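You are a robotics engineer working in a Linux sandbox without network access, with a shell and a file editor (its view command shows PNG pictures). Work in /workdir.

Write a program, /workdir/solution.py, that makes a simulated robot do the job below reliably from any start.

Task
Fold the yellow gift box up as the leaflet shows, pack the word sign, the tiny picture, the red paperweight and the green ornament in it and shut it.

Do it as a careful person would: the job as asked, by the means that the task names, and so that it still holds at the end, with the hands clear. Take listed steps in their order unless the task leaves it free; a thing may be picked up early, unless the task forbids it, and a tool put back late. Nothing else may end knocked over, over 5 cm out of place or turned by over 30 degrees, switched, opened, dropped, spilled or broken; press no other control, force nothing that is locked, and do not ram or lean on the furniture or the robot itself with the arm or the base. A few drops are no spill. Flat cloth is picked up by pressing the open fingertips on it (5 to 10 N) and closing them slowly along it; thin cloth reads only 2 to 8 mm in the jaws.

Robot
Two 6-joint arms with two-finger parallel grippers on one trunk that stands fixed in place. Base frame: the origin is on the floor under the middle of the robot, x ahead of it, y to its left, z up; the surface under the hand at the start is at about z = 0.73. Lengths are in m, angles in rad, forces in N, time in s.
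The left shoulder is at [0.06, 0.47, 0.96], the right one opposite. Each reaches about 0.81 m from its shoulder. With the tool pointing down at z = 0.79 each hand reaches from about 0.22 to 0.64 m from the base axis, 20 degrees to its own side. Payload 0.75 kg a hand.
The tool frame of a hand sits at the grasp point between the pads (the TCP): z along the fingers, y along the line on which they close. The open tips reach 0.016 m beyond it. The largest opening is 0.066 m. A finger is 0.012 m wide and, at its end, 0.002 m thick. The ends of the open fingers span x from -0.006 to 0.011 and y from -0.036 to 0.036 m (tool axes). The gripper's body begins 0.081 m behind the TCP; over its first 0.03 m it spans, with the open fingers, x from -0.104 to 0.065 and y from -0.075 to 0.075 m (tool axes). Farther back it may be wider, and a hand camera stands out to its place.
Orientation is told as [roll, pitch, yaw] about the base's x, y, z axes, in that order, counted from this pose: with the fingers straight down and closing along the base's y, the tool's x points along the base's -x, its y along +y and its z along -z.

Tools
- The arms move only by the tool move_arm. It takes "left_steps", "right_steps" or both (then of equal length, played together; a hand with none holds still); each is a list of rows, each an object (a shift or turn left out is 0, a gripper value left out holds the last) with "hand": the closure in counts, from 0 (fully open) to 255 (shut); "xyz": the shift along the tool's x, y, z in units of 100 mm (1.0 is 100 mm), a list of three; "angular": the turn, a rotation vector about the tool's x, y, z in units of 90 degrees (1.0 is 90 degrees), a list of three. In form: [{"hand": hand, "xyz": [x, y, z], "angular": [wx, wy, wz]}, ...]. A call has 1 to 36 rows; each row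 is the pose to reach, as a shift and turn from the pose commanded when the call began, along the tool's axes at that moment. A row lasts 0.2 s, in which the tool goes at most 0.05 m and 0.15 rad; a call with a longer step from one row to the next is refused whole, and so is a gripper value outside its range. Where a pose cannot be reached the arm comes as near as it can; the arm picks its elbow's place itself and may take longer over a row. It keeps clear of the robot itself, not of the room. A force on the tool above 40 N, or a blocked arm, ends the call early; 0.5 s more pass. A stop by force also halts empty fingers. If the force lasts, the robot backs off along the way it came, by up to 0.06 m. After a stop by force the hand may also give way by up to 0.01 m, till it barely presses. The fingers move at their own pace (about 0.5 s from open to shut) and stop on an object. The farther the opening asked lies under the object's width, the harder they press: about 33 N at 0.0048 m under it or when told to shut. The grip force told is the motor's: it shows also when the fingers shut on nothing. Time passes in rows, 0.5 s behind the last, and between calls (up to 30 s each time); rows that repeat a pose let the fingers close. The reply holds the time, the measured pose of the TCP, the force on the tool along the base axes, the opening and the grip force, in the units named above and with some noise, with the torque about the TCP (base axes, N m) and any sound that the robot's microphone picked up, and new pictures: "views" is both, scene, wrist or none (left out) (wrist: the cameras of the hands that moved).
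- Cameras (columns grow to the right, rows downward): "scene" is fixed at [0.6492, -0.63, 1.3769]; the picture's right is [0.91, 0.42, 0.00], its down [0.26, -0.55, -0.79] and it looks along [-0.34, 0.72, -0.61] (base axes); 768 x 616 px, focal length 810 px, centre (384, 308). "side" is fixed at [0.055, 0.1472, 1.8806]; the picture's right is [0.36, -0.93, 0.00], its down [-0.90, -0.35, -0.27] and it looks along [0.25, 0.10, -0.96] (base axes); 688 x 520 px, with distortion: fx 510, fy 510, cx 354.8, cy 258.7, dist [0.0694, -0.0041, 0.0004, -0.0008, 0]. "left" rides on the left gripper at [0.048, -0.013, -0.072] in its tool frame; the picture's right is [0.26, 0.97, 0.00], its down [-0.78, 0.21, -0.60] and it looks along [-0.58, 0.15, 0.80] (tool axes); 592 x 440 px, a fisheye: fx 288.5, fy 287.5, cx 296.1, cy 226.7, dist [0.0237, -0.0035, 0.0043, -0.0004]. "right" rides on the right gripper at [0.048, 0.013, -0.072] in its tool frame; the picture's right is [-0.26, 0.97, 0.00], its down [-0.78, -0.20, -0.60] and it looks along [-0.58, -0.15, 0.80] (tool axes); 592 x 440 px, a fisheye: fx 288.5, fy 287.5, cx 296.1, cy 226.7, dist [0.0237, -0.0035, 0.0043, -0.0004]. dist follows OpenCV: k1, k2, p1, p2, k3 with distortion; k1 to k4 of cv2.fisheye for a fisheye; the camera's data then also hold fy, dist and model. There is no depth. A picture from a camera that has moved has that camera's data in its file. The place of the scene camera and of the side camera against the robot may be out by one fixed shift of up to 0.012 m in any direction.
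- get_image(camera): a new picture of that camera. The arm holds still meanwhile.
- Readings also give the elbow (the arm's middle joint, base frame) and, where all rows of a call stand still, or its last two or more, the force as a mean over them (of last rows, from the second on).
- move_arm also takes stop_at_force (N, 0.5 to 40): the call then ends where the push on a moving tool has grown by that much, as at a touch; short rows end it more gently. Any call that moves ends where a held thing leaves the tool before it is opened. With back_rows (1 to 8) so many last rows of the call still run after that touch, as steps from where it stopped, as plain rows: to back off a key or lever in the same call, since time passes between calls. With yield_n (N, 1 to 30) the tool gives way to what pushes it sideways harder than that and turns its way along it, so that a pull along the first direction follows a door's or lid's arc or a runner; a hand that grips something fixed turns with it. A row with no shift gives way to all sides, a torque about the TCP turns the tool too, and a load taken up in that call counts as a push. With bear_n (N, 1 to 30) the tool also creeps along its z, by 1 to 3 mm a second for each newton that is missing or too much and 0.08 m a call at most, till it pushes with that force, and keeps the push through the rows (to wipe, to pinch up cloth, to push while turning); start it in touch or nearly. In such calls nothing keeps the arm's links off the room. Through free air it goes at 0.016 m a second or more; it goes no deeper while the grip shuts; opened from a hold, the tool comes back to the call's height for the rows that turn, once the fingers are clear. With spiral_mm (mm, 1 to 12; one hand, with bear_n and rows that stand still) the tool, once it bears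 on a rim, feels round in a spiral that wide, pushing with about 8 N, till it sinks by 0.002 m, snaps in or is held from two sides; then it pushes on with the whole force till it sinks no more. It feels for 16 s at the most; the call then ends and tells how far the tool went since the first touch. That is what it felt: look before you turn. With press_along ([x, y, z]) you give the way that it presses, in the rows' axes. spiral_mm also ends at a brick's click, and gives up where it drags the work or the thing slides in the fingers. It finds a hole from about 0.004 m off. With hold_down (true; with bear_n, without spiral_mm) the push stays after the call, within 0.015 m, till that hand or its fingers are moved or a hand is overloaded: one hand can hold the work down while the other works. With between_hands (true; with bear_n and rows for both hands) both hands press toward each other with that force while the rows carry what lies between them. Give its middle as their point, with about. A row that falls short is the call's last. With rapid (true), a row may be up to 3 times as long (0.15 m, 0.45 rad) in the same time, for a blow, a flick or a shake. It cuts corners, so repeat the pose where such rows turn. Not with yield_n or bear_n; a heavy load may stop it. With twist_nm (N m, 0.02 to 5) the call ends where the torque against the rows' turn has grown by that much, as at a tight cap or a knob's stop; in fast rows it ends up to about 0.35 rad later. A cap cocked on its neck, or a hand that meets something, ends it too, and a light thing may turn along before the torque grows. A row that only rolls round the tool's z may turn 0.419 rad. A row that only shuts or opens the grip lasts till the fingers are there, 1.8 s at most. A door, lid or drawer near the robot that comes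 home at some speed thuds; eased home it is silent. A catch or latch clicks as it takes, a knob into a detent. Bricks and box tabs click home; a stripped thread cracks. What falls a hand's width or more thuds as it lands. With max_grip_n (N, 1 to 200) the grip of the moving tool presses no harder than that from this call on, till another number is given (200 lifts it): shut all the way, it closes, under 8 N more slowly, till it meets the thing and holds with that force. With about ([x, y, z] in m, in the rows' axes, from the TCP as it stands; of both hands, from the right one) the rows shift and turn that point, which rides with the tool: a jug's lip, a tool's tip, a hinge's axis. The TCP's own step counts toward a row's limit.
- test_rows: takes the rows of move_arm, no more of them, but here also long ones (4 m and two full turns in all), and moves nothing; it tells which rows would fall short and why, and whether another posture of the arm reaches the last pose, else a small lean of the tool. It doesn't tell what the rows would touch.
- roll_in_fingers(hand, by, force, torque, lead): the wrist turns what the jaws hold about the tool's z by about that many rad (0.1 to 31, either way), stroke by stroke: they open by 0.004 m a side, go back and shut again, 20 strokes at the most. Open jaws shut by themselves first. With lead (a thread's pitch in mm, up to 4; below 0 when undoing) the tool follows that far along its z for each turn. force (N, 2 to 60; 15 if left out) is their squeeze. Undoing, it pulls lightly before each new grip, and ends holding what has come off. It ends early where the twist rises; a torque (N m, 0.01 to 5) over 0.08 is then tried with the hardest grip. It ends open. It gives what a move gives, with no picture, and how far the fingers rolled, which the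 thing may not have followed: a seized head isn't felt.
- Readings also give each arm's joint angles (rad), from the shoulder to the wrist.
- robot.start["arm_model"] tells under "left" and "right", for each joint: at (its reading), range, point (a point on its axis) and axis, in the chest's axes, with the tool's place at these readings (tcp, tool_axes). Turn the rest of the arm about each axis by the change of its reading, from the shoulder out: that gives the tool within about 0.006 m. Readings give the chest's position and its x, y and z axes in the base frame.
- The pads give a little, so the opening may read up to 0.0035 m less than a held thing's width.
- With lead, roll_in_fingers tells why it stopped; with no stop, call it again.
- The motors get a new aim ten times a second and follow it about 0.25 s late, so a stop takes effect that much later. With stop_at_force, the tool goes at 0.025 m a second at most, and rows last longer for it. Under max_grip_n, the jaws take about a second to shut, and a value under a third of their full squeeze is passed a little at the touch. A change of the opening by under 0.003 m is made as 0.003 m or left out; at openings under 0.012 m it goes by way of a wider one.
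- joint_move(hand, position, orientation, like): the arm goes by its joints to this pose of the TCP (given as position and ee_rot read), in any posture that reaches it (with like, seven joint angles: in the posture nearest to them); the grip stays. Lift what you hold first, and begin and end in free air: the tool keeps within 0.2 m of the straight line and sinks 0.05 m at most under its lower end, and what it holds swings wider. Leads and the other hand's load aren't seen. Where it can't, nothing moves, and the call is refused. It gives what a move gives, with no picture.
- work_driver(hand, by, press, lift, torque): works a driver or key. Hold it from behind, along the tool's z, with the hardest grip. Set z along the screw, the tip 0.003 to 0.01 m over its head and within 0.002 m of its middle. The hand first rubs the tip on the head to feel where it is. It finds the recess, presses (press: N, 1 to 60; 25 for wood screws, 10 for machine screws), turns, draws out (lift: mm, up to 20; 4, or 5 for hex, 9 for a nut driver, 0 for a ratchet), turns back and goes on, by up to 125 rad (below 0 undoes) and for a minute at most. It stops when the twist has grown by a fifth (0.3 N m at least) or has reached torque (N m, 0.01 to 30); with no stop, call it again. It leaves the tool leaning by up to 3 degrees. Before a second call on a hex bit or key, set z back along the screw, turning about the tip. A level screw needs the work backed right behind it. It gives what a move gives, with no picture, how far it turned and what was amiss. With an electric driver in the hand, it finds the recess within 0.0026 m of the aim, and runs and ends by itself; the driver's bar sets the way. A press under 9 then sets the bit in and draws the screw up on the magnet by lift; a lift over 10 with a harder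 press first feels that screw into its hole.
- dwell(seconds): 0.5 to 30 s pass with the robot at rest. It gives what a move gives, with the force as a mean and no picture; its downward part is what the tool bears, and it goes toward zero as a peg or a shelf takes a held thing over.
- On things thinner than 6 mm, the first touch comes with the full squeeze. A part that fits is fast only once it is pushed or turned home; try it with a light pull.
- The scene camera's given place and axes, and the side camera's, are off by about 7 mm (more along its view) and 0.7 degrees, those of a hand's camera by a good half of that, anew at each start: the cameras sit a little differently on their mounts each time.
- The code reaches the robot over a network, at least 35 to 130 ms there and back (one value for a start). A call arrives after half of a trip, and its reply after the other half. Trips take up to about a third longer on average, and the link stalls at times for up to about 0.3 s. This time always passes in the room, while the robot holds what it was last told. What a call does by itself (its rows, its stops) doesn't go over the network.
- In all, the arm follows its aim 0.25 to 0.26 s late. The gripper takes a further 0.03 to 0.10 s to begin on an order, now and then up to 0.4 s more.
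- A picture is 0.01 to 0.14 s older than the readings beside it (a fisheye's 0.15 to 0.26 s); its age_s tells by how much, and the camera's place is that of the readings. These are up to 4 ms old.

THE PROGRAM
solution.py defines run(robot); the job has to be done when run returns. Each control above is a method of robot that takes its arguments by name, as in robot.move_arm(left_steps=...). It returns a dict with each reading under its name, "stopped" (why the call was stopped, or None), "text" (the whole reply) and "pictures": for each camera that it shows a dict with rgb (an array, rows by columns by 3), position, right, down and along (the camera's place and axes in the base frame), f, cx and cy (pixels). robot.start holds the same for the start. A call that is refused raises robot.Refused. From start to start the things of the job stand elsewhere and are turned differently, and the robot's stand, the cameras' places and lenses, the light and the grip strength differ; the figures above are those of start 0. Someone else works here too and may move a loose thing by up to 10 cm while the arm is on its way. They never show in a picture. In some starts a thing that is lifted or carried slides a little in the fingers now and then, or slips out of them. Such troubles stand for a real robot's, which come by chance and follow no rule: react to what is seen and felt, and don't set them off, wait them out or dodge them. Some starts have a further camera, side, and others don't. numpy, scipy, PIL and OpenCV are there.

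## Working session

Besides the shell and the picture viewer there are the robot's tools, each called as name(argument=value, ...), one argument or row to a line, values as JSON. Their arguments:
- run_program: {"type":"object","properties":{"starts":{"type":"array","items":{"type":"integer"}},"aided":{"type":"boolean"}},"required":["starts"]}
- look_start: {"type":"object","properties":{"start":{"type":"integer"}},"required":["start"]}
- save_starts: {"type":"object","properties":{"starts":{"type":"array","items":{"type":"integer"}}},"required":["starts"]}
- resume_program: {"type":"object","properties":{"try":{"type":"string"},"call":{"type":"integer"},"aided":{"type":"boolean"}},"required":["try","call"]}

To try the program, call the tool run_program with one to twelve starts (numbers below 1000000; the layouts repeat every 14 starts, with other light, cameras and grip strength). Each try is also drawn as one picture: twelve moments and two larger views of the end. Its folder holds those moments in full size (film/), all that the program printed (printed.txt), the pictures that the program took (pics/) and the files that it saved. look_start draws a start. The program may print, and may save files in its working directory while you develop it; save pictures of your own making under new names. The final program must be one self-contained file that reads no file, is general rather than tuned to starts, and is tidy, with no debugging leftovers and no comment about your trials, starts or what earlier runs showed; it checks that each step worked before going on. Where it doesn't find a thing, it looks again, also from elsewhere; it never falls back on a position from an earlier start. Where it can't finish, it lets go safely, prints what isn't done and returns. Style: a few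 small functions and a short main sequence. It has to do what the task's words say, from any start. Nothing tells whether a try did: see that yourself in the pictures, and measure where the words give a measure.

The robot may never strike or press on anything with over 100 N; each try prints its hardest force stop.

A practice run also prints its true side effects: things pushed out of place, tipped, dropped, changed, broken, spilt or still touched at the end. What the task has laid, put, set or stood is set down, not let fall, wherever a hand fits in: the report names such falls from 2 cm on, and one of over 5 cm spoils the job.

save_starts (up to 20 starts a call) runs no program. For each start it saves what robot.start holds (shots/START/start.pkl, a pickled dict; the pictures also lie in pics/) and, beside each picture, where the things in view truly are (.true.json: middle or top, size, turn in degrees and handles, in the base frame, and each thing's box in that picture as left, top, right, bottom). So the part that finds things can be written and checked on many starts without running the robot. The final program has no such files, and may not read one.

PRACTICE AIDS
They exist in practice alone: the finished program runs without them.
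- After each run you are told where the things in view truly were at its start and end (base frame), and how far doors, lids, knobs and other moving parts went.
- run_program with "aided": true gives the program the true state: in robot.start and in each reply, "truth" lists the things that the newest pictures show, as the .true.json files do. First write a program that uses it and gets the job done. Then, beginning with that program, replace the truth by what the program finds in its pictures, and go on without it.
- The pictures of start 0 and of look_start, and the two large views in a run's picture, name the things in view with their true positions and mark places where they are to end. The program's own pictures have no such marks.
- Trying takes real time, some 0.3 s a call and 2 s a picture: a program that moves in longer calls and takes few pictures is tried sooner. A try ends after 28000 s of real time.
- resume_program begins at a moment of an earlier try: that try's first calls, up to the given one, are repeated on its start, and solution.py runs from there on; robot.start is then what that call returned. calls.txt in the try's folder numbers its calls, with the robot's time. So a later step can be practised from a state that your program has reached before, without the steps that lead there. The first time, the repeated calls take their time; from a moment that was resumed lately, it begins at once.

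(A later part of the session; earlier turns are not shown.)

run_program(
  starts=[1,19,22,23,12,21],
  aided=true,
)

```text
start 1: the program ran to its end; ended at 392 s after 195 calls; force stops 0; side effects: none; picture: runs/093_start1/film.png
truly, at the start (base frame, m): yellow gift box middle [0.292, 0.093, 0.731], turned -47.0 degrees; word sign middle [0.559, -0.056, 0.75], turned -60.0 degrees; yellow gift box inside top [0.293, 0.094, 0.733], turned -47.0 degrees; tiny picture middle [0.596, -0.151, 0.748], turned -74.0 degrees; red paperweight middle [0.466, -0.092, 0.751], turned -52.0 degrees; green ornament middle [0.504, -0.179, 0.75], turned -86.0 degrees; yellow gift box back wall middle [0.358, 0.154, 0.731], turned to -0.0 degrees (shut 90.0, open 0.0); yellow gift box right back ear middle [0.429, 0.076, 0.731], turned to 0.0 degrees (shut 90.0, open 0.0); yellow gift box right side middle [0.363, 0.015, 0.731], turned to 0.0 degrees (shut 90.0, open 0.0); yellow gift box left back ear middle [0.287, 0.231, 0.731], turned to 0.0 degrees (shut 90.0, open 0.0); yellow gift box lid middle [0.421, 0.211, 0.731], turned to -0.0 degrees (shut 90.0, open 0.0); yellow gift box left side middle [0.221, 0.17, 0.731], turned to 0.0 degrees (shut 90.0, open 0.0); yellow gift box right front ear middle [0.296, -0.046, 0.731], turned to 0.0 degrees (shut 90.0, open 0.0); yellow gift box front wall middle [0.225, 0.032, 0.731], turned to -0.0 degrees (shut 90.0, open 0.0); yellow gift box right lid wing middle [0.488, 0.143, 0.731], turned to 0.0 degrees (shut 90.0, open 0.0); yellow gift box left lid wing middle [0.358, 0.283, 0.731], turned to 0.0 degrees (shut 90.0, open 0.0)
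truly, at the end (base frame, m): yellow gift box middle [0.337, 0.099, 0.732], turned -67.0 degrees; word sign middle [0.559, -0.056, 0.75], turned -60.0 degrees; yellow gift box inside top [0.338, 0.1, 0.733], turned -67.0 degrees; tiny picture middle [0.596, -0.151, 0.748], turned -74.0 degrees; red paperweight middle [0.466, -0.092, 0.751], turned -52.0 degrees; green ornament middle [0.504, -0.179, 0.75], turned -86.0 degrees; yellow gift box left side middle [0.296, 0.196, 0.735], turned to 9.0 degrees (shut 90.0, open 0.0); yellow gift box left back ear middle [0.378, 0.231, 0.734], turned to -0.1 degrees (shut 90.0, open 0.0); yellow gift box left front ear middle [0.212, 0.16, 0.734], turned to -0.2 degrees (shut 90.0, open 0.0); yellow gift box left lid wing middle [0.463, 0.257, 0.732], turned to -0.1 degrees (shut 90.0, open 0.0); yellow gift box back wall middle [0.42, 0.135, 0.732], turned to 0.1 degrees (shut 90.0, open 0.0); yellow gift box front wall middle [0.254, 0.064, 0.732], turned to 0.9 degrees (shut 90.0, open 0.0); yellow gift box lid middle [0.498, 0.168, 0.732], turned to -0.2 degrees (shut 90.0, open 0.0); yellow gift box wall top middle [0.233, 0.055, 0.732], turned to -0.9 degrees (shut 90.0, open 0.0); yellow gift box inner wall middle [0.212, 0.046, 0.732], turned to -0.9 degrees (shut 90.0, open 0.0); yellow gift box right front ear middle [0.294, -0.033, 0.732], turned to 0.4 degrees (shut 90.0, open 0.0)
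truly, parts that move: yellow gift box back wall turns from 90 (shut) to 0 (open) degrees: -0 at the start, -0.1 to 3.8 on the way, 0.1 at the end; yellow gift box right back ear turns from 90 (shut) to 0 (open) degrees: 0 at the start, 0 to 0.4 on the way, 0.4 at the end; yellow gift box right side turns from 90 (shut) to 0 (open) degrees: 0 at the start, -0.1 to 14.3 on the way, -0 at the end; yellow gift box left back ear turns from 90 (shut) to 0 (open) degrees: 0 at the start, -0.1 to 0.1 on the way, -0.1 at the end; yellow gift box lid turns from 90 (shut) to 0 (open) degrees: -0 at the start, -0.2 to 0.1 on the way, -0.2 at the end; yellow gift box left side turns from 90 (shut) to 0 (open) degrees: 0 at the start, -0.1 to 15.3 on the way, 9 at the end; yellow gift box right front ear turns from 90 (shut) to 0 (open) degrees: 0 at the start, 0 to 0.4 on the way, 0.4 at the end; yellow gift box front wall turns from 90 (shut) to 0 (open) degrees: -0 at the start, -0 to 1.3 on the way, 0.9 at the end

start 19: the program ran to its end; ended at 506 s after 286 calls; force stops 0; side effects: none; picture: runs/093_start19/film.png
truly, at the start (base frame, m): yellow gift box middle [0.329, -0.023, 0.731], turned -89.0 degrees; word sign middle [0.449, -0.223, 0.75], turned -79.0 degrees; yellow gift box inside top [0.331, -0.023, 0.733], turned -89.0 degrees; tiny picture middle [0.452, -0.325, 0.748], turned -93.0 degrees; red paperweight middle [0.349, -0.226, 0.751], turned -71.0 degrees; green ornament middle [0.357, -0.321, 0.75], turned -105.0 degrees; yellow gift box front wall middle [0.239, -0.026, 0.731], turned to -0.0 degrees (shut 90.0, open 0.0); yellow gift box wall top middle [0.216, -0.026, 0.731], turned to -0.0 degrees (shut 90.0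, open 0.0); yellow gift box inner wall middle [0.193, -0.027, 0.731], turned to -0.0 degrees (shut 90.0, open 0.0); yellow gift box left side middle [0.326, 0.082, 0.731], turned to 0.0 degrees (shut 90.0, open 0.0); yellow gift box left front ear middle [0.235, 0.079, 0.731], turned to 0.0 degrees (shut 90.0, open 0.0); yellow gift box right side middle [0.332, -0.128, 0.731], turned to 0.0 degrees (shut 90.0, open 0.0); yellow gift box right front ear middle [0.24, -0.13, 0.731], turned to 0.0 degrees (shut 90.0, open 0.0); yellow gift box back wall middle [0.419, -0.021, 0.731], turned to -0.0 degrees (shut 90.0, open 0.0); yellow gift box left back ear middle [0.416, 0.084, 0.731], turned to 0.0 degrees (shut 90.0, open 0.0); yellow gift box right back ear middle [0.421, -0.126, 0.731], turned to 0.0 degrees (shut 90.0, open 0.0)
truly, at the end (base frame, m): yellow gift box middle [0.331, -0.023, 0.732], turned -89.0 degrees; word sign middle [0.449, -0.223, 0.75], turned -79.0 degrees; yellow gift box inside top [0.333, -0.023, 0.733], turned -89.0 degrees; tiny picture middle [0.452, -0.325, 0.748], turned -93.0 degrees; red paperweight middle [0.349, -0.226, 0.751], turned -71.0 degrees; green ornament middle [0.357, -0.321, 0.75], turned -105.0 degrees; gift board middle [0.402, -0.267, 0.734], turned -85.0 degrees; yellow gift box right side middle [0.333, -0.127, 0.738], turned to 19.6 degrees (shut 90.0, open 0.0); yellow gift box right front ear middle [0.242, -0.129, 0.738], turned to 0.2 degrees (shut 90.0, open 0.0); yellow gift box right back ear middle [0.422, -0.125, 0.738], turned to 0.4 degrees (shut 90.0, open 0.0); yellow gift box left side middle [0.329, 0.081, 0.736], turned to 13.7 degrees (shut 90.0, open 0.0); yellow gift box left front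 ear middle [0.238, 0.079, 0.736], turned to 0.8 degrees (shut 90.0, open 0.0); yellow gift box left back ear middle [0.419, 0.083, 0.736], turned to 0.2 degrees (shut 90.0, open 0.0); yellow gift box right lid wing middle [0.511, -0.115, 0.732], turned to 1.2 degrees (shut 90.0, open 0.0); yellow gift box front wall middle [0.241, -0.025, 0.732], turned to 0.9 degrees (shut 90.0, open 0.0); yellow gift box wall top middle [0.218, -0.025, 0.732], turned to -0.9 degrees (shut 90.0, open 0.0)
truly, parts that move: yellow gift box front wall turns from 90 (shut) to 0 (open) degrees: -0 at the start, -0 to 3.1 on the way, 0.9 at the end; yellow gift box wall top turns from 90 (shut) to 0 (open) degrees: -0 at the start, -1.4 to -0 on the way, -0.9 at the end; yellow gift box inner wall turns from 90 (shut) to 0 (open) degrees: -0 at the start, -1.4 to -0 on the way, -1 at the end; yellow gift box left side turns from 90 (shut) to 0 (open) degrees: 0 at the start, -0.1 to 35.9 on the way, 13.7 at the end; yellow gift box left front ear turns from 90 (shut) to 0 (open) degrees: 0 at the start, -0.1 to 0.8 on the way, 0.8 at the end; yellow gift box right side turns from 90 (shut) to 0 (open) degrees: 0 at the start, -0.1 to 38.3 on the way, 19.6 at the end; yellow gift box right front ear turns from 90 (shut) to 0 (open) degrees: 0 at the start, 0 to 0.3 on the way, 0.2 at the end; yellow gift box back wall turns from 90 (shut) to 0 (open) degrees: -0 at the start, -0.2 to 10.9 on the way, -0 at the end

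start 22: the program ran to its end; ended at 306 s after 159 calls; force stops 0; side effects: none; picture: runs/093_start22/film.png
truly, at the start (base frame, m): yellow gift box middle [0.382, 0.159, 0.731], turned -84.0 degrees; word sign middle [0.541, -0.05, 0.75], turned -53.0 degrees; yellow gift box inside top [0.384, 0.159, 0.733], turned -84.0 degrees; tiny picture middle [0.589, -0.14, 0.748], turned -67.0 degrees; red paperweight middle [0.453, -0.096, 0.751], turned -45.0 degrees; green ornament middle [0.501, -0.178, 0.75], turned -79.0 degrees; yellow gift box back wall middle [0.472, 0.169, 0.731], turned to -0.0 degrees (shut 90.0, open 0.0); yellow gift box front wall middle [0.292, 0.149, 0.731], turned to -0.0 degrees (shut 90.0, open 0.0); yellow gift box left side middle [0.371, 0.264, 0.731], turned to 0.0 degrees (shut 90.0, open 0.0); yellow gift box wall top middle [0.27, 0.147, 0.731], turned to -0.0 degrees (shut 90.0, open 0.0); yellow gift box right side middle [0.393, 0.055, 0.731], turned to 0.0 degrees (shut 90.0, open 0.0); yellow gift box left back ear middle [0.46, 0.273, 0.731], turned to 0.0 degrees (shut 90.0, open 0.0); yellow gift box left front ear middle [0.28, 0.254, 0.731], turned to 0.0 degrees (shut 90.0, open 0.0); yellow gift box inner wall middle [0.247, 0.145, 0.731], turned to 0.0 degrees (shut 90.0, open 0.0); yellow gift box right back ear middle [0.482, 0.065, 0.731], turned to 0.0 degrees (shut 90.0, open 0.0); yellow gift box right front ear middle [0.302, 0.045, 0.731], turned to 0.0 degrees (shut 90.0, open 0.0)
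truly, at the end (base frame, m): yellow gift box middle [0.383, 0.155, 0.732], turned -87.0 degrees; word sign middle [0.541, -0.05, 0.75], turned -53.0 degrees; yellow gift box inside top [0.385, 0.155, 0.733], turned -87.0 degrees; tiny picture middle [0.589, -0.14, 0.748], turned -67.0 degrees; red paperweight middle [0.453, -0.096, 0.751], turned -45.0 degrees; green ornament middle [0.501, -0.178, 0.75], turned -79.0 degrees; yellow gift box left front ear middle [0.286, 0.253, 0.737], turned to 1.3 degrees (shut 90.0, open 0.0); yellow gift box left side middle [0.377, 0.259, 0.736], turned to 13.5 degrees (shut 90.0, open 0.0); yellow gift box front wall middle [0.293, 0.149, 0.732], turned to 0.9 degrees (shut 90.0, open 0.0); yellow gift box wall top middle [0.27, 0.148, 0.732], turned to -0.0 degrees (shut 90.0, open 0.0); yellow gift box left back ear middle [0.466, 0.264, 0.736], turned to 0.1 degrees (shut 90.0, open 0.0); yellow gift box inner wall middle [0.247, 0.147, 0.732], turned to -0.0 degrees (shut 90.0, open 0.0); yellow gift box back wall middle [0.473, 0.16, 0.732], turned to -0.1 degrees (shut 90.0, open 0.0); yellow gift box right front ear middle [0.297, 0.046, 0.738], turned to 0.5 degrees (shut 90.0, open 0.0); yellow gift box left lid wing middle [0.555, 0.26, 0.732], turned to 1.4 degrees (shut 90.0, open 0.0); yellow gift box right side middle [0.389, 0.051, 0.738], turned to 20.3 degrees (shut 90.0, open 0.0)
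truly, parts that move: yellow gift box back wall turns from 90 (shut) to 0 (open) degrees: -0 at the start, -0.1 to 11.2 on the way, -0.1 at the end; yellow gift box front wall turns from 90 (shut) to 0 (open) degrees: -0 at the start, -0 to 2.5 on the way, 0.9 at the end; yellow gift box left side turns from 90 (shut) to 0 (open) degrees: 0 at the start, -0.1 to 35.2 on the way, 13.5 at the end; yellow gift box wall top turns from 90 (shut) to 0 (open) degrees: -0 at the start, -0 to -0 on the way, -0 at the end; yellow gift box right side turns from 90 (shut) to 0 (open) degrees: 0 at the start, -0.1 to 39.4 on the way, 20.3 at the end; yellow gift box left back ear turns from 90 (shut) to 0 (open) degrees: 0 at the start, 0 to 0.1 on the way, 0.1 at the end; yellow gift box left front ear turns from 90 (shut) to 0 (open) degrees: 0 at the start, 0 to 1.4 on the way, 1.3 at the end; yellow gift box inner wall turns from 90 (shut) to 0 (open) degrees: 0 at the start, 0 to 0 on the way, -0 at the end

start 23: the program ran to its end; ended at 379 s after 194 calls; force stops 0; side effects: none; picture: runs/093_start23/film.png
truly, at the start (base frame, m): yellow gift box middle [0.392, 0.175, 0.731], turned -21.0 degrees; word sign middle [0.552, -0.026, 0.75], turned -42.0 degrees; yellow gift box inside top [0.393, 0.176, 0.733], turned -21.0 degrees; tiny picture middle [0.616, -0.106, 0.748], turned -56.0 degrees; red paperweight middle [0.474, -0.089, 0.751], turned -34.0 degrees; green ornament middle [0.537, -0.16, 0.75], turned -68.0 degrees; yellow gift box front wall middle [0.36, 0.09, 0.731], turned to -0.0 degrees (shut 90.0, open 0.0); yellow gift box wall top middle [0.352, 0.069, 0.731], turned to -0.0 degrees (shut 90.0, open 0.0); yellow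 gift box left side middle [0.294, 0.212, 0.731], turned to 0.0 degrees (shut 90.0, open 0.0); yellow gift box back wall middle [0.424, 0.259, 0.731], turned to -0.0 degrees (shut 90.0, open 0.0); yellow gift box right side middle [0.491, 0.137, 0.731], turned to 0.0 degrees (shut 90.0, open 0.0); yellow gift box inner wall middle [0.344, 0.048, 0.731], turned to 0.0 degrees (shut 90.0, open 0.0); yellow gift box left front ear middle [0.262, 0.126, 0.731], turned to 0.0 degrees (shut 90.0, open 0.0); yellow gift box right front ear middle [0.458, 0.052, 0.731], turned to 0.0 degrees (shut 90.0, open 0.0); yellow gift box left back ear middle [0.326, 0.295, 0.731], turned to 0.0 degrees (shut 90.0, open 0.0); yellow gift box right back ear middle [0.522, 0.221, 0.731], turned to 0.0 degrees (shut 90.0, open 0.0)
truly, at the end (base frame, m): yellow gift box middle [0.377, 0.095, 0.731], turned -63.0 degrees; word sign middle [0.552, -0.026, 0.75], turned -42.0 degrees; yellow gift box inside top [0.379, 0.096, 0.733], turned -63.0 degrees; tiny picture middle [0.616, -0.106, 0.748], turned -56.0 degrees; red paperweight middle [0.474, -0.089, 0.751], turned -34.0 degrees; green ornament middle [0.537, -0.16, 0.75], turned -68.0 degrees; yellow gift box left side middle [0.329, 0.189, 0.736], turned to 14.3 degrees (shut 90.0, open 0.0); yellow gift box left back ear middle [0.409, 0.229, 0.736], turned to 0.2 degrees (shut 90.0, open 0.0); yellow gift box left front ear middle [0.248, 0.147, 0.737], turned to 0.8 degrees (shut 90.0, open 0.0); yellow gift box left lid wing middle [0.492, 0.262, 0.732], turned to 1.4 degrees (shut 90.0, open 0.0); yellow gift box back wall middle [0.457, 0.137, 0.731], turned to 0.0 degrees (shut 90.0, open 0.0); yellow gift box front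 wall middle [0.297, 0.054, 0.732], turned to 0.9 degrees (shut 90.0, open 0.0); yellow gift box wall top middle [0.276, 0.044, 0.732], turned to -0.0 degrees (shut 90.0, open 0.0); yellow gift box right front ear middle [0.343, -0.038, 0.738], turned to 0.1 degrees (shut 90.0, open 0.0); yellow gift box inner wall middle [0.256, 0.034, 0.732], turned to -0.0 degrees (shut 90.0, open 0.0); yellow gift box lid middle [0.533, 0.175, 0.732], turned to 0.0 degrees (shut 90.0, open 0.0)
truly, parts that move: yellow gift box front wall turns from 90 (shut) to 0 (open) degrees: -0 at the start, -0 to 2.7 on the way, 0.9 at the end; yellow gift box wall top turns from 90 (shut) to 0 (open) degrees: -0 at the start, -0 to -0 on the way, -0 at the end; yellow gift box left side turns from 90 (shut) to 0 (open) degrees: 0 at the start, -0.1 to 36.8 on the way, 14.3 at the end; yellow gift box back wall turns from 90 (shut) to 0 (open) degrees: -0 at the start, -0.1 to 11.3 on the way, 0 at the end; yellow gift box right side turns from 90 (shut) to 0 (open) degrees: 0 at the start, 0 to 39.4 on the way, 20.3 at the end; yellow gift box inner wall turns from 90 (shut) to 0 (open) degrees: 0 at the start, 0 to 0 on the way, -0 at the end; yellow gift box left front ear turns from 90 (shut) to 0 (open) degrees: 0 at the start, 0 to 0.8 on the way, 0.8 at the end; yellow gift box right front ear turns from 90 (shut) to 0 (open) degrees: 0 at the start, 0 to 0.2 on the way, 0.1 at the end

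start 12: the program ran to its end; ended at 383 s after 195 calls; force stops 0; side effects: none; picture: runs/093_start12/film.png
truly, at the start (base frame, m): yellow gift box middle [0.383, 0.166, 0.731], turned -31.0 degrees; word sign middle [0.507, -0.035, 0.75], turned -30.0 degrees; yellow gift box inside top [0.384, 0.167, 0.733], turned -31.0 degrees; tiny picture middle [0.586, -0.099, 0.748], turned -44.0 degrees; red paperweight middle [0.444, -0.113, 0.751], turned -22.0 degrees; green ornament middle [0.521, -0.169, 0.75], turned -56.0 degrees; yellow gift box front wall middle [0.336, 0.089, 0.731], turned to -0.0 degrees (shut 90.0, open 0.0); yellow gift box left front ear middle [0.246, 0.142, 0.731], turned to 0.0 degrees (shut 90.0, open 0.0); yellow gift box left side middle [0.293, 0.221, 0.731], turned to 0.0 degrees (shut 90.0, open 0.0); yellow gift box wall top middle [0.324, 0.069, 0.731], turned to -0.0 degrees (shut 90.0, open 0.0); yellow gift box inner wall middle [0.312, 0.05, 0.731], turned to 0.0 degrees (shut 90.0, open 0.0); yellow gift box back wall middle [0.43, 0.243, 0.731], turned to -0.0 degrees (shut 90.0, open 0.0); yellow gift box left back ear middle [0.34, 0.297, 0.731], turned to 0.0 degrees (shut 90.0, open 0.0); gift board middle [0.51, -0.099, 0.734], turned -36.0 degrees; yellow gift box right front ear middle [0.425, 0.033, 0.731], turned to 0.0 degrees (shut 90.0, open 0.0); yellow gift box right side middle [0.472, 0.111, 0.731], turned to 0.0 degrees (shut 90.0, open 0.0)
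truly, at the end (base frame, m): yellow gift box middle [0.37, 0.113, 0.732], turned -58.0 degrees; word sign middle [0.507, -0.035, 0.75], turned -30.0 degrees; yellow gift box inside top [0.371, 0.114, 0.733], turned -58.0 degrees; tiny picture middle [0.586, -0.099, 0.748], turned -44.0 degrees; red paperweight middle [0.444, -0.113, 0.751], turned -22.0 degrees; green ornament middle [0.521, -0.169, 0.75], turned -56.0 degrees; yellow gift box left side middle [0.315, 0.202, 0.736], turned to 13.9 degrees (shut 90.0, open 0.0); yellow gift box left back ear middle [0.391, 0.249, 0.736], turned to 0.1 degrees (shut 90.0, open 0.0); yellow gift box left front ear middle [0.237, 0.154, 0.737], turned to 1.2 degrees (shut 90.0, open 0.0); yellow gift box left lid wing middle [0.471, 0.288, 0.732], turned to 1.4 degrees (shut 90.0, open 0.0); yellow gift box back wall middle [0.446, 0.161, 0.732], turned to -0.0 degrees (shut 90.0, open 0.0); yellow gift box front wall middle [0.293, 0.066, 0.732], turned to 0.9 degrees (shut 90.0, open 0.0); yellow gift box lid middle [0.519, 0.205, 0.732], turned to 0.0 degrees (shut 90.0, open 0.0); yellow gift box wall top middle [0.273, 0.054, 0.732], turned to -0.0 degrees (shut 90.0, open 0.0); yellow gift box inner wall middle [0.254, 0.042, 0.732], turned to -0.0 degrees (shut 90.0, open 0.0); yellow gift box right front ear middle [0.346, -0.023, 0.738], turned to 0.6 degrees (shut 90.0, open 0.0)
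truly, parts that move: yellow gift box front wall turns from 90 (shut) to 0 (open) degrees: -0 at the start, -0 to 2.3 on the way, 0.9 at the end; yellow gift box left front ear turns from 90 (shut) to 0 (open) degrees: 0 at the start, 0 to 1.2 on the way, 1.2 at the end; yellow gift box left side turns from 90 (shut) to 0 (open) degrees: 0 at the start, -0.1 to 36.2 on the way, 13.9 at the end; yellow gift box wall top turns from 90 (shut) to 0 (open) degrees: -0 at the start, -0 to -0 on the way, -0 at the end; yellow gift box inner wall turns from 90 (shut) to 0 (open) degrees: 0 at the start, 0 to 0 on the way, -0 at the end; yellow gift box back wall turns from 90 (shut) to 0 (open) degrees: -0 at the start, -0.1 to 11.1 on the way, -0 at the end; yellow gift box left back ear turns from 90 (shut) to 0 (open) degrees: 0 at the start, 0 to 0.1 on the way, 0.1 at the end; yellow gift box right front ear turns from 90 (shut) to 0 (open) degrees: 0 at the start, 0 to 0.7 on the way, 0.6 at the end

start 21: the program ran to its end; ended at 390 s after 197 calls; force stops 0; side effects: none; picture: runs/093_start21/film.png
truly, at the start (base frame, m): yellow gift box middle [0.352, 0.197, 0.731], turned -55.0 degrees; word sign middle [0.506, -0.021, 0.75], turned -32.0 degrees; yellow gift box inside top [0.353, 0.198, 0.733], turned -55.0 degrees; tiny picture middle [0.583, -0.088, 0.748], turned -46.0 degrees; red paperweight middle [0.44, -0.096, 0.751], turned -24.0 degrees; green ornament middle [0.515, -0.155, 0.75], turned -58.0 degrees; yellow gift box front wall middle [0.278, 0.146, 0.731], turned to -0.0 degrees (shut 90.0, open 0.0); yellow gift box wall top middle [0.259, 0.133, 0.731], turned to -0.0 degrees (shut 90.0, open 0.0); yellow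 gift box right front ear middle [0.336, 0.059, 0.731], turned to 0.0 degrees (shut 90.0, open 0.0); yellow gift box right side middle [0.412, 0.111, 0.731], turned to 0.0 degrees (shut 90.0, open 0.0); yellow gift box inner wall middle [0.24, 0.12, 0.731], turned to 0.0 degrees (shut 90.0, open 0.0); yellow gift box left front ear middle [0.217, 0.232, 0.731], turned to 0.0 degrees (shut 90.0, open 0.0); yellow gift box back wall middle [0.426, 0.248, 0.731], turned to -0.0 degrees (shut 90.0, open 0.0); yellow gift box left side middle [0.292, 0.284, 0.731], turned to 0.0 degrees (shut 90.0, open 0.0); yellow gift box right back ear middle [0.485, 0.162, 0.731], turned to 0.0 degrees (shut 90.0, open 0.0); yellow gift box left back ear middle [0.366, 0.334, 0.731], turned to 0.0 degrees (shut 90.0, open 0.0)
truly, at the end (base frame, m): yellow gift box middle [0.339, 0.144, 0.732], turned -82.0 degrees; word sign middle [0.506, -0.021, 0.75], turned -32.0 degrees; yellow gift box inside top [0.34, 0.145, 0.733], turned -82.0 degrees; tiny picture middle [0.583, -0.088, 0.748], turned -46.0 degrees; red paperweight middle [0.44, -0.096, 0.751], turned -24.0 degrees; green ornament middle [0.515, -0.155, 0.75], turned -58.0 degrees; yellow gift box left side middle [0.325, 0.248, 0.736], turned to 13.4 degrees (shut 90.0, open 0.0); yellow gift box left front ear middle [0.234, 0.236, 0.736], turned to 0.2 degrees (shut 90.0, open 0.0); yellow gift box left back ear middle [0.413, 0.26, 0.736], turned to 0.6 degrees (shut 90.0, open 0.0); yellow gift box front wall middle [0.249, 0.132, 0.732], turned to 0.9 degrees (shut 90.0, open 0.0); yellow gift box wall top middle [0.226, 0.129, 0.732], turned to 0.3 degrees (shut 90.0, open 0.0); yellow gift box inner wall middle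 [0.204, 0.126, 0.733], turned to -0.0 degrees (shut 90.0, open 0.0); yellow gift box back wall middle [0.428, 0.156, 0.732], turned to -0.1 degrees (shut 90.0, open 0.0); yellow gift box left lid wing middle [0.502, 0.263, 0.732], turned to 1.4 degrees (shut 90.0, open 0.0); yellow gift box lid middle [0.512, 0.168, 0.732], turned to 0.2 degrees (shut 90.0, open 0.0); yellow gift box right side middle [0.352, 0.041, 0.738], turned to 20.4 degrees (shut 90.0, open 0.0)
truly, parts that move: yellow gift box front wall turns from 90 (shut) to 0 (open) degrees: -0 at the start, -0 to 2.6 on the way, 0.9 at the end; yellow gift box wall top turns from 90 (shut) to 0 (open) degrees: -0 at the start, -0 to 0.3 on the way, 0.3 at the end; yellow gift box right front ear turns from 90 (shut) to 0 (open) degrees: 0 at the start, 0 to 0.6 on the way, 0.5 at the end; yellow gift box right side turns from 90 (shut) to 0 (open) degrees: 0 at the start, 0 to 39.5 on the way, 20.4 at the end; yellow gift box inner wall turns from 90 (shut) to 0 (open) degrees: 0 at the start, 0 to 0 on the way, -0 at the end; yellow gift box left front ear turns from 90 (shut) to 0 (open) degrees: 0 at the start, 0 to 0.2 on the way, 0.2 at the end; yellow gift box back wall turns from 90 (shut) to 0 (open) degrees: -0 at the start, -0.2 to 11.3 on the way, -0.1 at the end; yellow gift box left side turns from 90 (shut) to 0 (open) degrees: 0 at the start, -0.1 to 35 on the way, 13.4 at the end
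```

```bash
cd /workdir; python3 lg.py 093 1,19 | cut -c1-260 | head -120
```

```text
--- start 1
survey 0.297 0.098 -46.6 (0.292 0.093 -47.0 tilt 0) 1976
survey@30
prise_side RS@30 swivel@30 [ c95] w29l a 0.0  (0.336 0.097 -67.0 tilt 0) open 57.7 0.0 a 0.0  (0.336 0.097 -67.0 tilt 0) open 57.4 0.0 a 1.2  (0.336 0.097 -67.0 tilt 1) open 57.4 0.0 a 2.4 BW1 RS2 (0.336 0.097 -67.0 tilt 2) open 57.4 0.0 a 4.0 BW1 RS4 (0.336 0
prise_side RS@132 w29l a 0.0 FW1 WT-1 IW-1 LS8 RW1 (0.337 0.098 -67.0 tilt 0) open 57.7 0.0 a 0.0 FW1 WT-1 IW-1 LS8 RW1 (0.337 0.098 -67.0 tilt 0) open 57.4 0.0 a 1.2 FW1 WT-1 IW-1 LS11 RW1 (0.337 0.098 -67.0 tilt 0) open 56.8 0.0 a 2.4 FW1 WT-1 IW-1 LS12 RS2 
end@195
--- start 19
survey 0.325 -0.024 -89.1 (0.329 -0.023 -89.0 tilt 0) 1828
survey@30
prise_side RS@30 w29l a 0.0  (0.329 -0.023 -89.0 tilt 0) open 57.0 0.0 a 0.0  (0.329 -0.023 -89.0 tilt 0) open 57.0 0.0 a 1.2 RS1 (0.329 -0.023 -89.0 tilt 1) open 57.0 0.0 a 2.4 BW1 RS2 (0.329 -0.023 -89.0 tilt 2) open 57.0 0.0 a 4.0 BW1 RS4 (0.329 -0.023 -89.
prise_side RS@95 w29l a 0.0 FW1 WT-1 IW-1 LS2 RW1 (0.331 -0.020 -89.0 tilt 0) open 57.0 0.0 a 0.0 FW1 WT-1 IW-1 LS2 RW1 (0.331 -0.020 -89.0 tilt 0) open 57.0 0.0 a 1.2 FW1 WT-1 IW-1 LS4 RS1 RW1 (0.331 -0.020 -89.0 tilt 1) open 56.6 0.0 a 2.4 FW1 WT-1 IW-1 LS4 
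prise_side LS@160 w24r a 0.0 FW1 WT-1 IW-1 RS19 RW1 (0.331 -0.021 -89.0 tilt 0) open 0.0 56.6 a 0.0 FW1 WT-1 IW-1 RS19 RW1 (0.331 -0.021 -89.0 tilt 0) open 0.0 56.2 a 1.2 FW1 WT-1 IW-1 LS1 RS22 RW1 (0.331 -0.021 -89.0 tilt 1) open 0.0 56.2 a 2.4 FW1 WT-1 IW-1 
prise_side LS@223 w20r a 0.0 FW1 WT-1 IW-1 LS1 LFE1 LW1 RS20 RW1 (0.332 -0.024 -89.0 tilt 1) open 0.0 56.2 a 0.0 FW1 WT-1 IW-1 LS1 LFE1 LW1 RS20 RW1 (0.332 -0.024 -89.0 tilt 1) open 0.0 56.2 a 1.2 FW1 WT-1 IW-1 LS2 LFE1 LW1 RS22 RW1 (0.332 -0.024 -89.0 tilt 2)
end@286
```

```bash
cd /workdir; cat src/p7.py
```

```text
# ---------------------------------------------------------------- folding the walls

# Places of the box (x, y, yaw) at which both arms can do a step.
STATIONS = {'sides': (0.345, 0.11, -60), 'ears': (0.36, 0.14, -28), 'left front ear': (0.44, 0.168, -26),
            'front': (0.358, 0.078, -22), 'lid': (0.328, 0.13, -18), 'pack': (0.315, 0.08, -42)}
# How a fingertip steps under the blank's edge: the blank's angle, the finger's tilt, cant and swing, and its distance from the crease.
PRISE = [(0, 7, 0, 12, 210.5), (4, 7, 0, 12, 210.5), (5, 18, 20, 12, 210.5), (6, 30, 20, -15, 210.5), (8, 30, 0, 0, 204.5)]
# A fingertip's way (y, z) from under the front wall till that stands.
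STAND = [(-178, 7), (-151, 7), (-148, 13), (-142, 21), (-135, 29), (-127, 36), (-118, 42), (-108, 46), (-99, 44), (-93, 36), (-87, 28),
         (-80, 23), (-74, 26), (-74, 28)]
# The leading fingertip's way while it rolls the inner wall over and down: y, z, opening, tilt, push, press.
ROLL = [(-140, 42, 60, 12, 0, 0), (-122, 51, 60, 12, 0, 0), (-106, 60, 60, 12, 1, 0), (-91, 66, 60, 12, 2, 0), (-77, 68, 60, 12, 3, 0),
        (-65, 68, 60, 12, 3, 1), (-55, 64, 60, 12, 3, 2), (-47, 57, 60, 12, 3, 4), (-42, 49, 60, 12, 2, 5), (-41, 42, 54, 12, 1, 6),
        (-41, 36, 46, 12, 0, 7), (-42, 30, 40, 12, 0, 6), (-44, 24, 33, 10, 0, 6), (-44, 18, 33, 6, 0, 5), (-43, 13, 33, 2, 0, 4),
        (-43, 8, 33, 0, 0, 4)]
# The same for an inner wall that is already bent over: the trailing finger first brings the front wall upright.
REROLL = [(-62, 62, 66, 28, 0, 0), (-47, 58, 66, 28, 0, 0), (-31, 55, 66, 28, 2, 0), (-15, 54, 66, 28, 4, 0), (-25, 47, 54, 27, 5, 0),
          (-34, 41, 43, 25, 5, 2), (-41, 35, 34, 21, 5, 5), (-42, 29, 30, 16, 4, 6), (-43, 23, 30, 11, 3, 6), (-43, 18, 30, 6, 3, 5),
          (-43, 13, 30, 2, 2, 4), (-43, 8, 30, 0, 1, 4)]


def opposite(name):
    return SIDES[1 - SIDES.index(name)]


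def prise_stroke(box, name, y, flip, hand, angles):
    """The poses that take the far edge of the blank up round a side's crease, and the fingertip's corner that does it."""
    far, way = Flap(opposite(name), y), PANELS[name].way
    far.crease, poses = Flap(name, y).crease, []
    corner = fingertip(lean(way, 0, Y * flip), -way, 56) + X * 6 * flip * hand * side_of(name)
    for a in angles:
        tilt, cant, swing, radius = (np.interp(a, *np.transpose(PRISE)[[0, k]]) for k in (1, 2, 3, 4))
        R = turn(Z, swing * hand) @ turn(way, -cant * hand) @ lean(way, tilt, Y * flip)
        poses.append(box.tool(far.under(a, radius), R, corner))
    return poses, [box.way(far.out(a)) for a in angles], corner


def plan_prise(job, box, name):
    plans = []
    for y in (0, -25, 25, -50, 50):
        options = [(abs(y) / 25, (y, *choice), prise_stroke(box, name, y, *choice, (0, 5, 6, 8, 24, 40))[0], 56)
                   for choice in product((1, -1), repeat=2)]
        plans.append(plan(job, options, lambda arm: presses(job, box, arm, [(102 * side_of(name), y)])))
        if plans[-1].worth > 20:
            break
    return max(plans, key=lambda found: found.worth)


def prise_side(job, name, tried):
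    """Holds a side down and opens the rest of the blank like a book, so that the side stays a little up afterwards.

    One corner of a fingertip pushes on the far edge and lifts it by friction; then the other corner steps under it.
    """
    _, arm, choice, hold = settle(job, lambda box: plan_prise(job, box, name), STATIONS['sides'], 17)
    angles = np.r_[[0] * 7, 0:3:0.3, 3:4:0.5, 4:6:0.1, 6:8:0.25, 8:41:2]
    poses, ways, corner = prise_stroke(job.box, name, *choice, angles)
    seating = np.r_[1.5, 3, 6, 6, 4, 2, 1, [0] * len(angles)]
    forces = [Z * (min(a, 0.8) - press) - way * np.interp(a, (6, 8), (5, 2)) for a, way, press in zip(angles, ways, seating)]
    job.press(hold, 20, against=ways[0] * 3)
    nearing = [moved(poses[0], ways[0] * mm) for mm in np.r_[np.linspace(8, 0, 4), 0, 0]]
    lift = job.skim(arm, nearing, [forces[7] * share for share in (0, 0, 0.2, 0.6, 1)], 56, corner)
    poses, more = [moved(T, Z * (lift - 1)) for T in poses], 0
    for part in np.array_split(range(len(poses)), 16):
        job.bear(arm, [poses[i] for i in part], [forces[i] - ways[i] * more * (angles[i] < 6) for i in part], corner)
        job.peek('a %.1f' % angles[part[-1]])
        if arm.squeeze > 0.4 or angles[part[0]] == 0:
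            more = np.clip(more + 2.5 - arm.squeeze, -2, 5)
    job.wait(8)
    job.bear(arm, poses[:-17:-2], forces[:-17:-2], corner)
    job.go(arm, moved(arm.pose, ways[0] * 25), step=5, rest=0)
    job.rise(arm, 50)
    job.let_go()


def side_stroke(box, flap, R, first=0, last=155):
    """The poses and forces that push a side wall far over, and the fingertip that does it."""
    angles, finger = np.r_[7, 7, 12:135:10, 137:last + 1:4.5], fingertip(R, -flap.inward, 36)
    angles = angles[angles > first - 25]
    tips = [np.maximum(flap.under(a, flap.length) - flap.out(max(a, 72)) * min(10, 5 + a / 12), (-np.inf, -np.inf, 2.5)) for a in angles]
    forces = [flap.out(a + 90) * np.interp(a, (0, 80, 130, 152), (0, 4, 5, 10)) + flap.inward * np.interp(a, (30, 80), (4, 0)) for a in angles]
    return [box.tool(tip, R, finger) for tip in tips], [box.way(force) * (a > first) for a, force in zip(angles, forces)], finger


def plan_side(job, box, name):
    plans = []
    for end in (1, -1):
        options = []
        for y, tilt, swing, flip in product((10, 30), (12, 24, 36), (0, -25, 25), (1, -1)):
            flap = Flap(name, y * end)
            R = turn(Z, swing) @ lean(flap.inward, tilt, Y * flip)
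            poses = side_stroke(box, flap, R)[0]
            options.append((y / 20 + tilt / 12 + abs(swing) / 8, (flap, R), [backed(poses[0], 75)] + poses[::4] + poses[-1:], 36))
        spots = [(x * side_of(name), y * end) for y in (0, -20) for x in (-10, -35)]
        plans.append(plan(job, options, lambda arm: presses(job, box, arm, spots)))
    return max(plans, key=lambda found: found.worth)


def fold_side(job, name, tried):
    """Gets a finger under a side wall and holds it far over, so that it springs back to upright."""
    _, arm, (flap, R), hold = settle(job, lambda box: plan_side(job, box, name), STATIONS['sides'], 17)
    poses, forces, finger = side_stroke(job.box, flap, R, job.box.angles[name] - 10, 155 + 5 * tried)
    outward = job.box.way(-flap.inward)
    start = moved(poses[0], outward * 9)
    job.press(hold, 22, against=outward * 4)
    job.descend(arm, start, 36, slanting=True)
    job.go(arm, start, step=3, free=False)
    job.bear(arm, [blend(start, poses[0], 0.5), poses[0]] + poses[:-5], [0 * Z, forces[0] / 3] + forces[:-5], finger)
    for T, force in zip(poses[-5:], forces[-5:]):
        if arm.force < 27:
            job.bear(arm, [T], [force], finger)
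    job.wait(20)
    job.go(arm, *[moved(arm.pose, outward * mm + Z * h) for mm, h in ((30, 10), (40, 70))], step=10)
    job.let_go()


def ear_stroke(box, name, R, last=145):
    """The poses and forces that push an ear far round, low down."""
    side, first = PANELS[name].parent, box.angles[name]
    angles = np.r_[first, first, first, np.linspace(first, last, 16)]
    places = [folded({side: min(90, box.angles[side] + 4), name: a})[name] for a in angles]
    tips = np.array([apply(M, (97 * side_of(name), 101 * PANELS[name].way[1], -3)) for M in places])
    tips[:3] += np.outer((1, 0.65, 0.3), 34 * PANELS[side].way if first < 0 else -21 * places[0][:3, 2])
    return [box.tool(tip, R, TIP) for tip in tips], [box.way(M[:3, 2]) * max(a - max(first, 0), 0) / 80 for M, a in zip(places, angles)]


def plan_ear(job, box, name):
    s, end, options = side_of(name), PANELS[name].way[1], []
    for swing, tilt, spin in product((0, -20, 20, 30), (40, 47), (0, 180, 90)):
        R = lean(turn(Z, swing * s * end) @ Y * -end, tilt) @ turn(Z, spin)
        poses = ear_stroke(box, name, R)[0]
        options.append(((tilt - 40) / 5 + swing ** 2 / 100 + 10 * (spin == 90), R, [backed(poses[0], 75)] + poses[::6] + poses[-1:], 0))
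    spots = [(x * s, y * end) for x, y in ((0, -20), (-35, -20), (0, -45), (-35, -45), (0, 10))]
    return plan(job, options, lambda arm: presses(job, box, arm, spots))


def fold_ear(job, name, tried):
    _, arm, R, hold = settle(job, lambda box: plan_ear(job, box, name), STATIONS.get(name, STATIONS['ears']))
    job.press(hold, 18)
    poses, forces = ear_stroke(job.box, name, R, min(145 + 9 * tried, 165))
    job.descend(arm, poses[0], 0, slanting=True)
    job.go(arm, poses[0], step=3)
    job.bear(arm, poses, forces)
    job.wait(15)
    job.go(arm, *poses[-2:-9:-1], step=8, rest=0)
    job.rise(arm, 50)
    job.let_go()


def stand_stroke(box, R):
    return [box.tool((-30, y, z), R, toe(R)) for y, z in STAND]


def roll_stroke(box, x, flip):
    """The stages of rolling the inner wall over, and their poses."""
    stages = REROLL if box.angles['top'] + box.angles['inner'] > 55 else ROLL
    axes = [lean(Y, tilt, X * flip) for _, _, _, tilt, _, _ in stages]
    return stages, [box.tool((x, y, z), R, fingertip(R, Y, opening)) for (y, z, opening, *_), R in zip(stages, axes)]


def squeezing(box, x, flip, y, tilt):
    return box.tool((x, y, 8), lean(Y, tilt, X * flip), TIP)


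def plan_front(job, box):
    options = []
    for x, flip, swing in product((-15, 0, 12), (1, -1), (20, 35, 0)):
        R = lean(turn(Z, swing) @ Y, 45)
        stand, roll = stand_stroke(box, R), roll_stroke(box, x, flip)[1]
        poses = stand[::3] + [blend(stand[-1], roll[0], 0.5)] + roll[::3] + [squeezing(box, x, flip, -62, -4)]
        options.append((abs(swing - 20) / 10 + (x + 15) / 8, (x, R, flip), poses, 60))
    spots = [('left side', -110, y) for y in (20, 30, 10)]
    return plan(job, options, lambda arm: pinches(job, box, arm, spots, [87], [np.eye(4), box.tipped(230, 6)]))


def stand_front(job, arm, R):
    """Tips the box to get a finger under the front wall, and holds that wall upright so that its crease sets."""
    box, hold, poses = job.box, job.hold, stand_stroke(job.box, R)
    job.go(hold.arm, box.tipped(230, 6) @ hold.pose, step=5, free=False)
    job.descend(arm, poses[0], 0, slanting=True)
    job.go(arm, *poses[:2], step=5, free=False)
    job.go(hold.arm, hold.pose, step=5, free=False)
    job.weigh_down(14)
    job.work(arm, poses[2:], [box.way(Y * np.interp(y, (-150, -100, -73), (0, 2, 6.5))) for y, _ in STAND[2:]], toe(R))
    job.wait(20)
    back = [moved(poses[-1], box.way(-Y * mm)) for mm in (0, 5, 12, 22, 34, 55, 75)]
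    job.work(arm, back, [box.way(Y * f) for f in (6, 4, 2, 1, 0, 0, 0)], toe(R))
    job.go(arm, moved(back[-1], Z * 60))


def latch_front(job, arm, x, flip):
    """Rolls the inner wall over and down, squeezes it against the front wall and rocks it till its tabs click."""
    box, (stages, poses), job.heard = job.box, roll_stroke(job.box, x, flip), ''
    job.descend(arm, poses[0], stages[0][2])
    for T, (_, _, arm.grip, _, push, press) in zip(poses, stages):
        job.work(arm, [T], [box.way(Y * push - Z * press)])
    arm.grip = 0
    job.work(arm, [squeezing(box, x, flip, y, 0) for y in (-59, -61, -62, -62)], [0 * Z] * 4)
    for tilt in (12, -2, 12, -2, 15, -4, 15, 0):
        if 'click' not in job.heard:
            job.work(arm, [squeezing(box, x, flip, -65, tilt)] * 3, [0 * Z] * 3)
    job.work(arm, [squeezing(box, x, flip, -66, 0)] * 3, [0 * Z] * 3)
    job.go(arm, arm.pose, grip=OPEN, rest=4, free=False)
    job.rise(arm, 60)


def fold_front(job, name, tried):
    _, arm, (x, R, flip), hold = settle(job, lambda box: plan_front(job, box), STATIONS['front'])
    job.pinch(hold)
    if job.box.angles['front'] < 35:
        stand_front(job, arm, R)
    else:
        job.weigh_down(14)
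    job.observe({'front': 53, 'top': job.box.angles['top'], 'inner': job.box.angles['inner']})
    if job.box.angles['front'] < 35:
        raise Trouble('the front wall did not come up')
    latch_front(job, arm, x, flip)
    job.let_go()
```

```bash
cd /workdir; cat lg.py; for s in 1 19 12; do echo "== $s"; grep -v '^ *$' runs/093_start$s/printed.txt | grep -E '^(a [0-9]|prise|>>|step)' | cut -c1-110 | awk '{printf "%s | ", $0} END{print ""}' | sed -e 's/(0\.[0-9]* -\?0\.[0-9]* -\?[0-9.]* tilt \([0-9]*\))/t\1/g' -e 's/ open [0-9.]* [0-9.]*//g' -e 's/FW1 WT-1 IW-1 //g' | cut -c1-2600; done; head -c 1500 runs/093_start1/printed.txt
```

```text
"""Compact view of logs: lg.py run starts [from-step]"""
import sys,re
run=sys.argv[1]
for k in sys.argv[2].split(','):
    print('--- start',k); out=''; on=len(sys.argv)<4
    for l in open('runs/%s_start%s/log.txt'%(run,k)):
        l=l.rstrip()
        if not on and sys.argv[3] in l and l.startswith('=='): on=True
        if not on: continue
        m=re.match(r'== (.*): call (\d+)',l)
        if m:
            n=m.group(1).strip(); n=re.sub(r'(left|right) (front |back )?(\w)\w+$',lambda x:(x.group(1)[0]+(x.group(2) or ' ')[0].strip()+x.group(3)).upper(),n)
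            out+=(' ' if n in('carry','swivel','stand_front','latch_front','swing_lid','tuck_in') else '\n')+'%s@%s'%(n,m.group(2)); continue
        if l.startswith('  seen'):
            m=re.match(r'  seen (\S+) (\S+) (\S+) (\(.*?\))? ?(.*?) ?views (\d+) cert (\S+)',l); out+=' [%s%s c%s]'%(m.group(5),' v'+m.group(6) if m.group(6)!='2' else '',m.group(7)[2:])
        elif l.startswith('  settle'): out+=' w'+''.join(l.split()[1:3])[:3]
        elif l.startswith('   held'): out+=' held('+' '.join(x for x in re.findall(r'[A-Z]+-?\d+',l) if int(re.search(r'-?\d+',x).group())>100 or x.startswith(('FW9','FW8','TK','LID','BW')) and abs(int(re.search(r'-?\d+',x).group()))>3)+')'
        elif 'PRINT' in l: pass
        elif 'TROUBLE' in l: out+=' !!'+l[10:75]
        else: out+=' '+l.strip()[:(110 if 'stopped' in l else 170)]
    print(out.strip())
== 1

== 19

== 12
```

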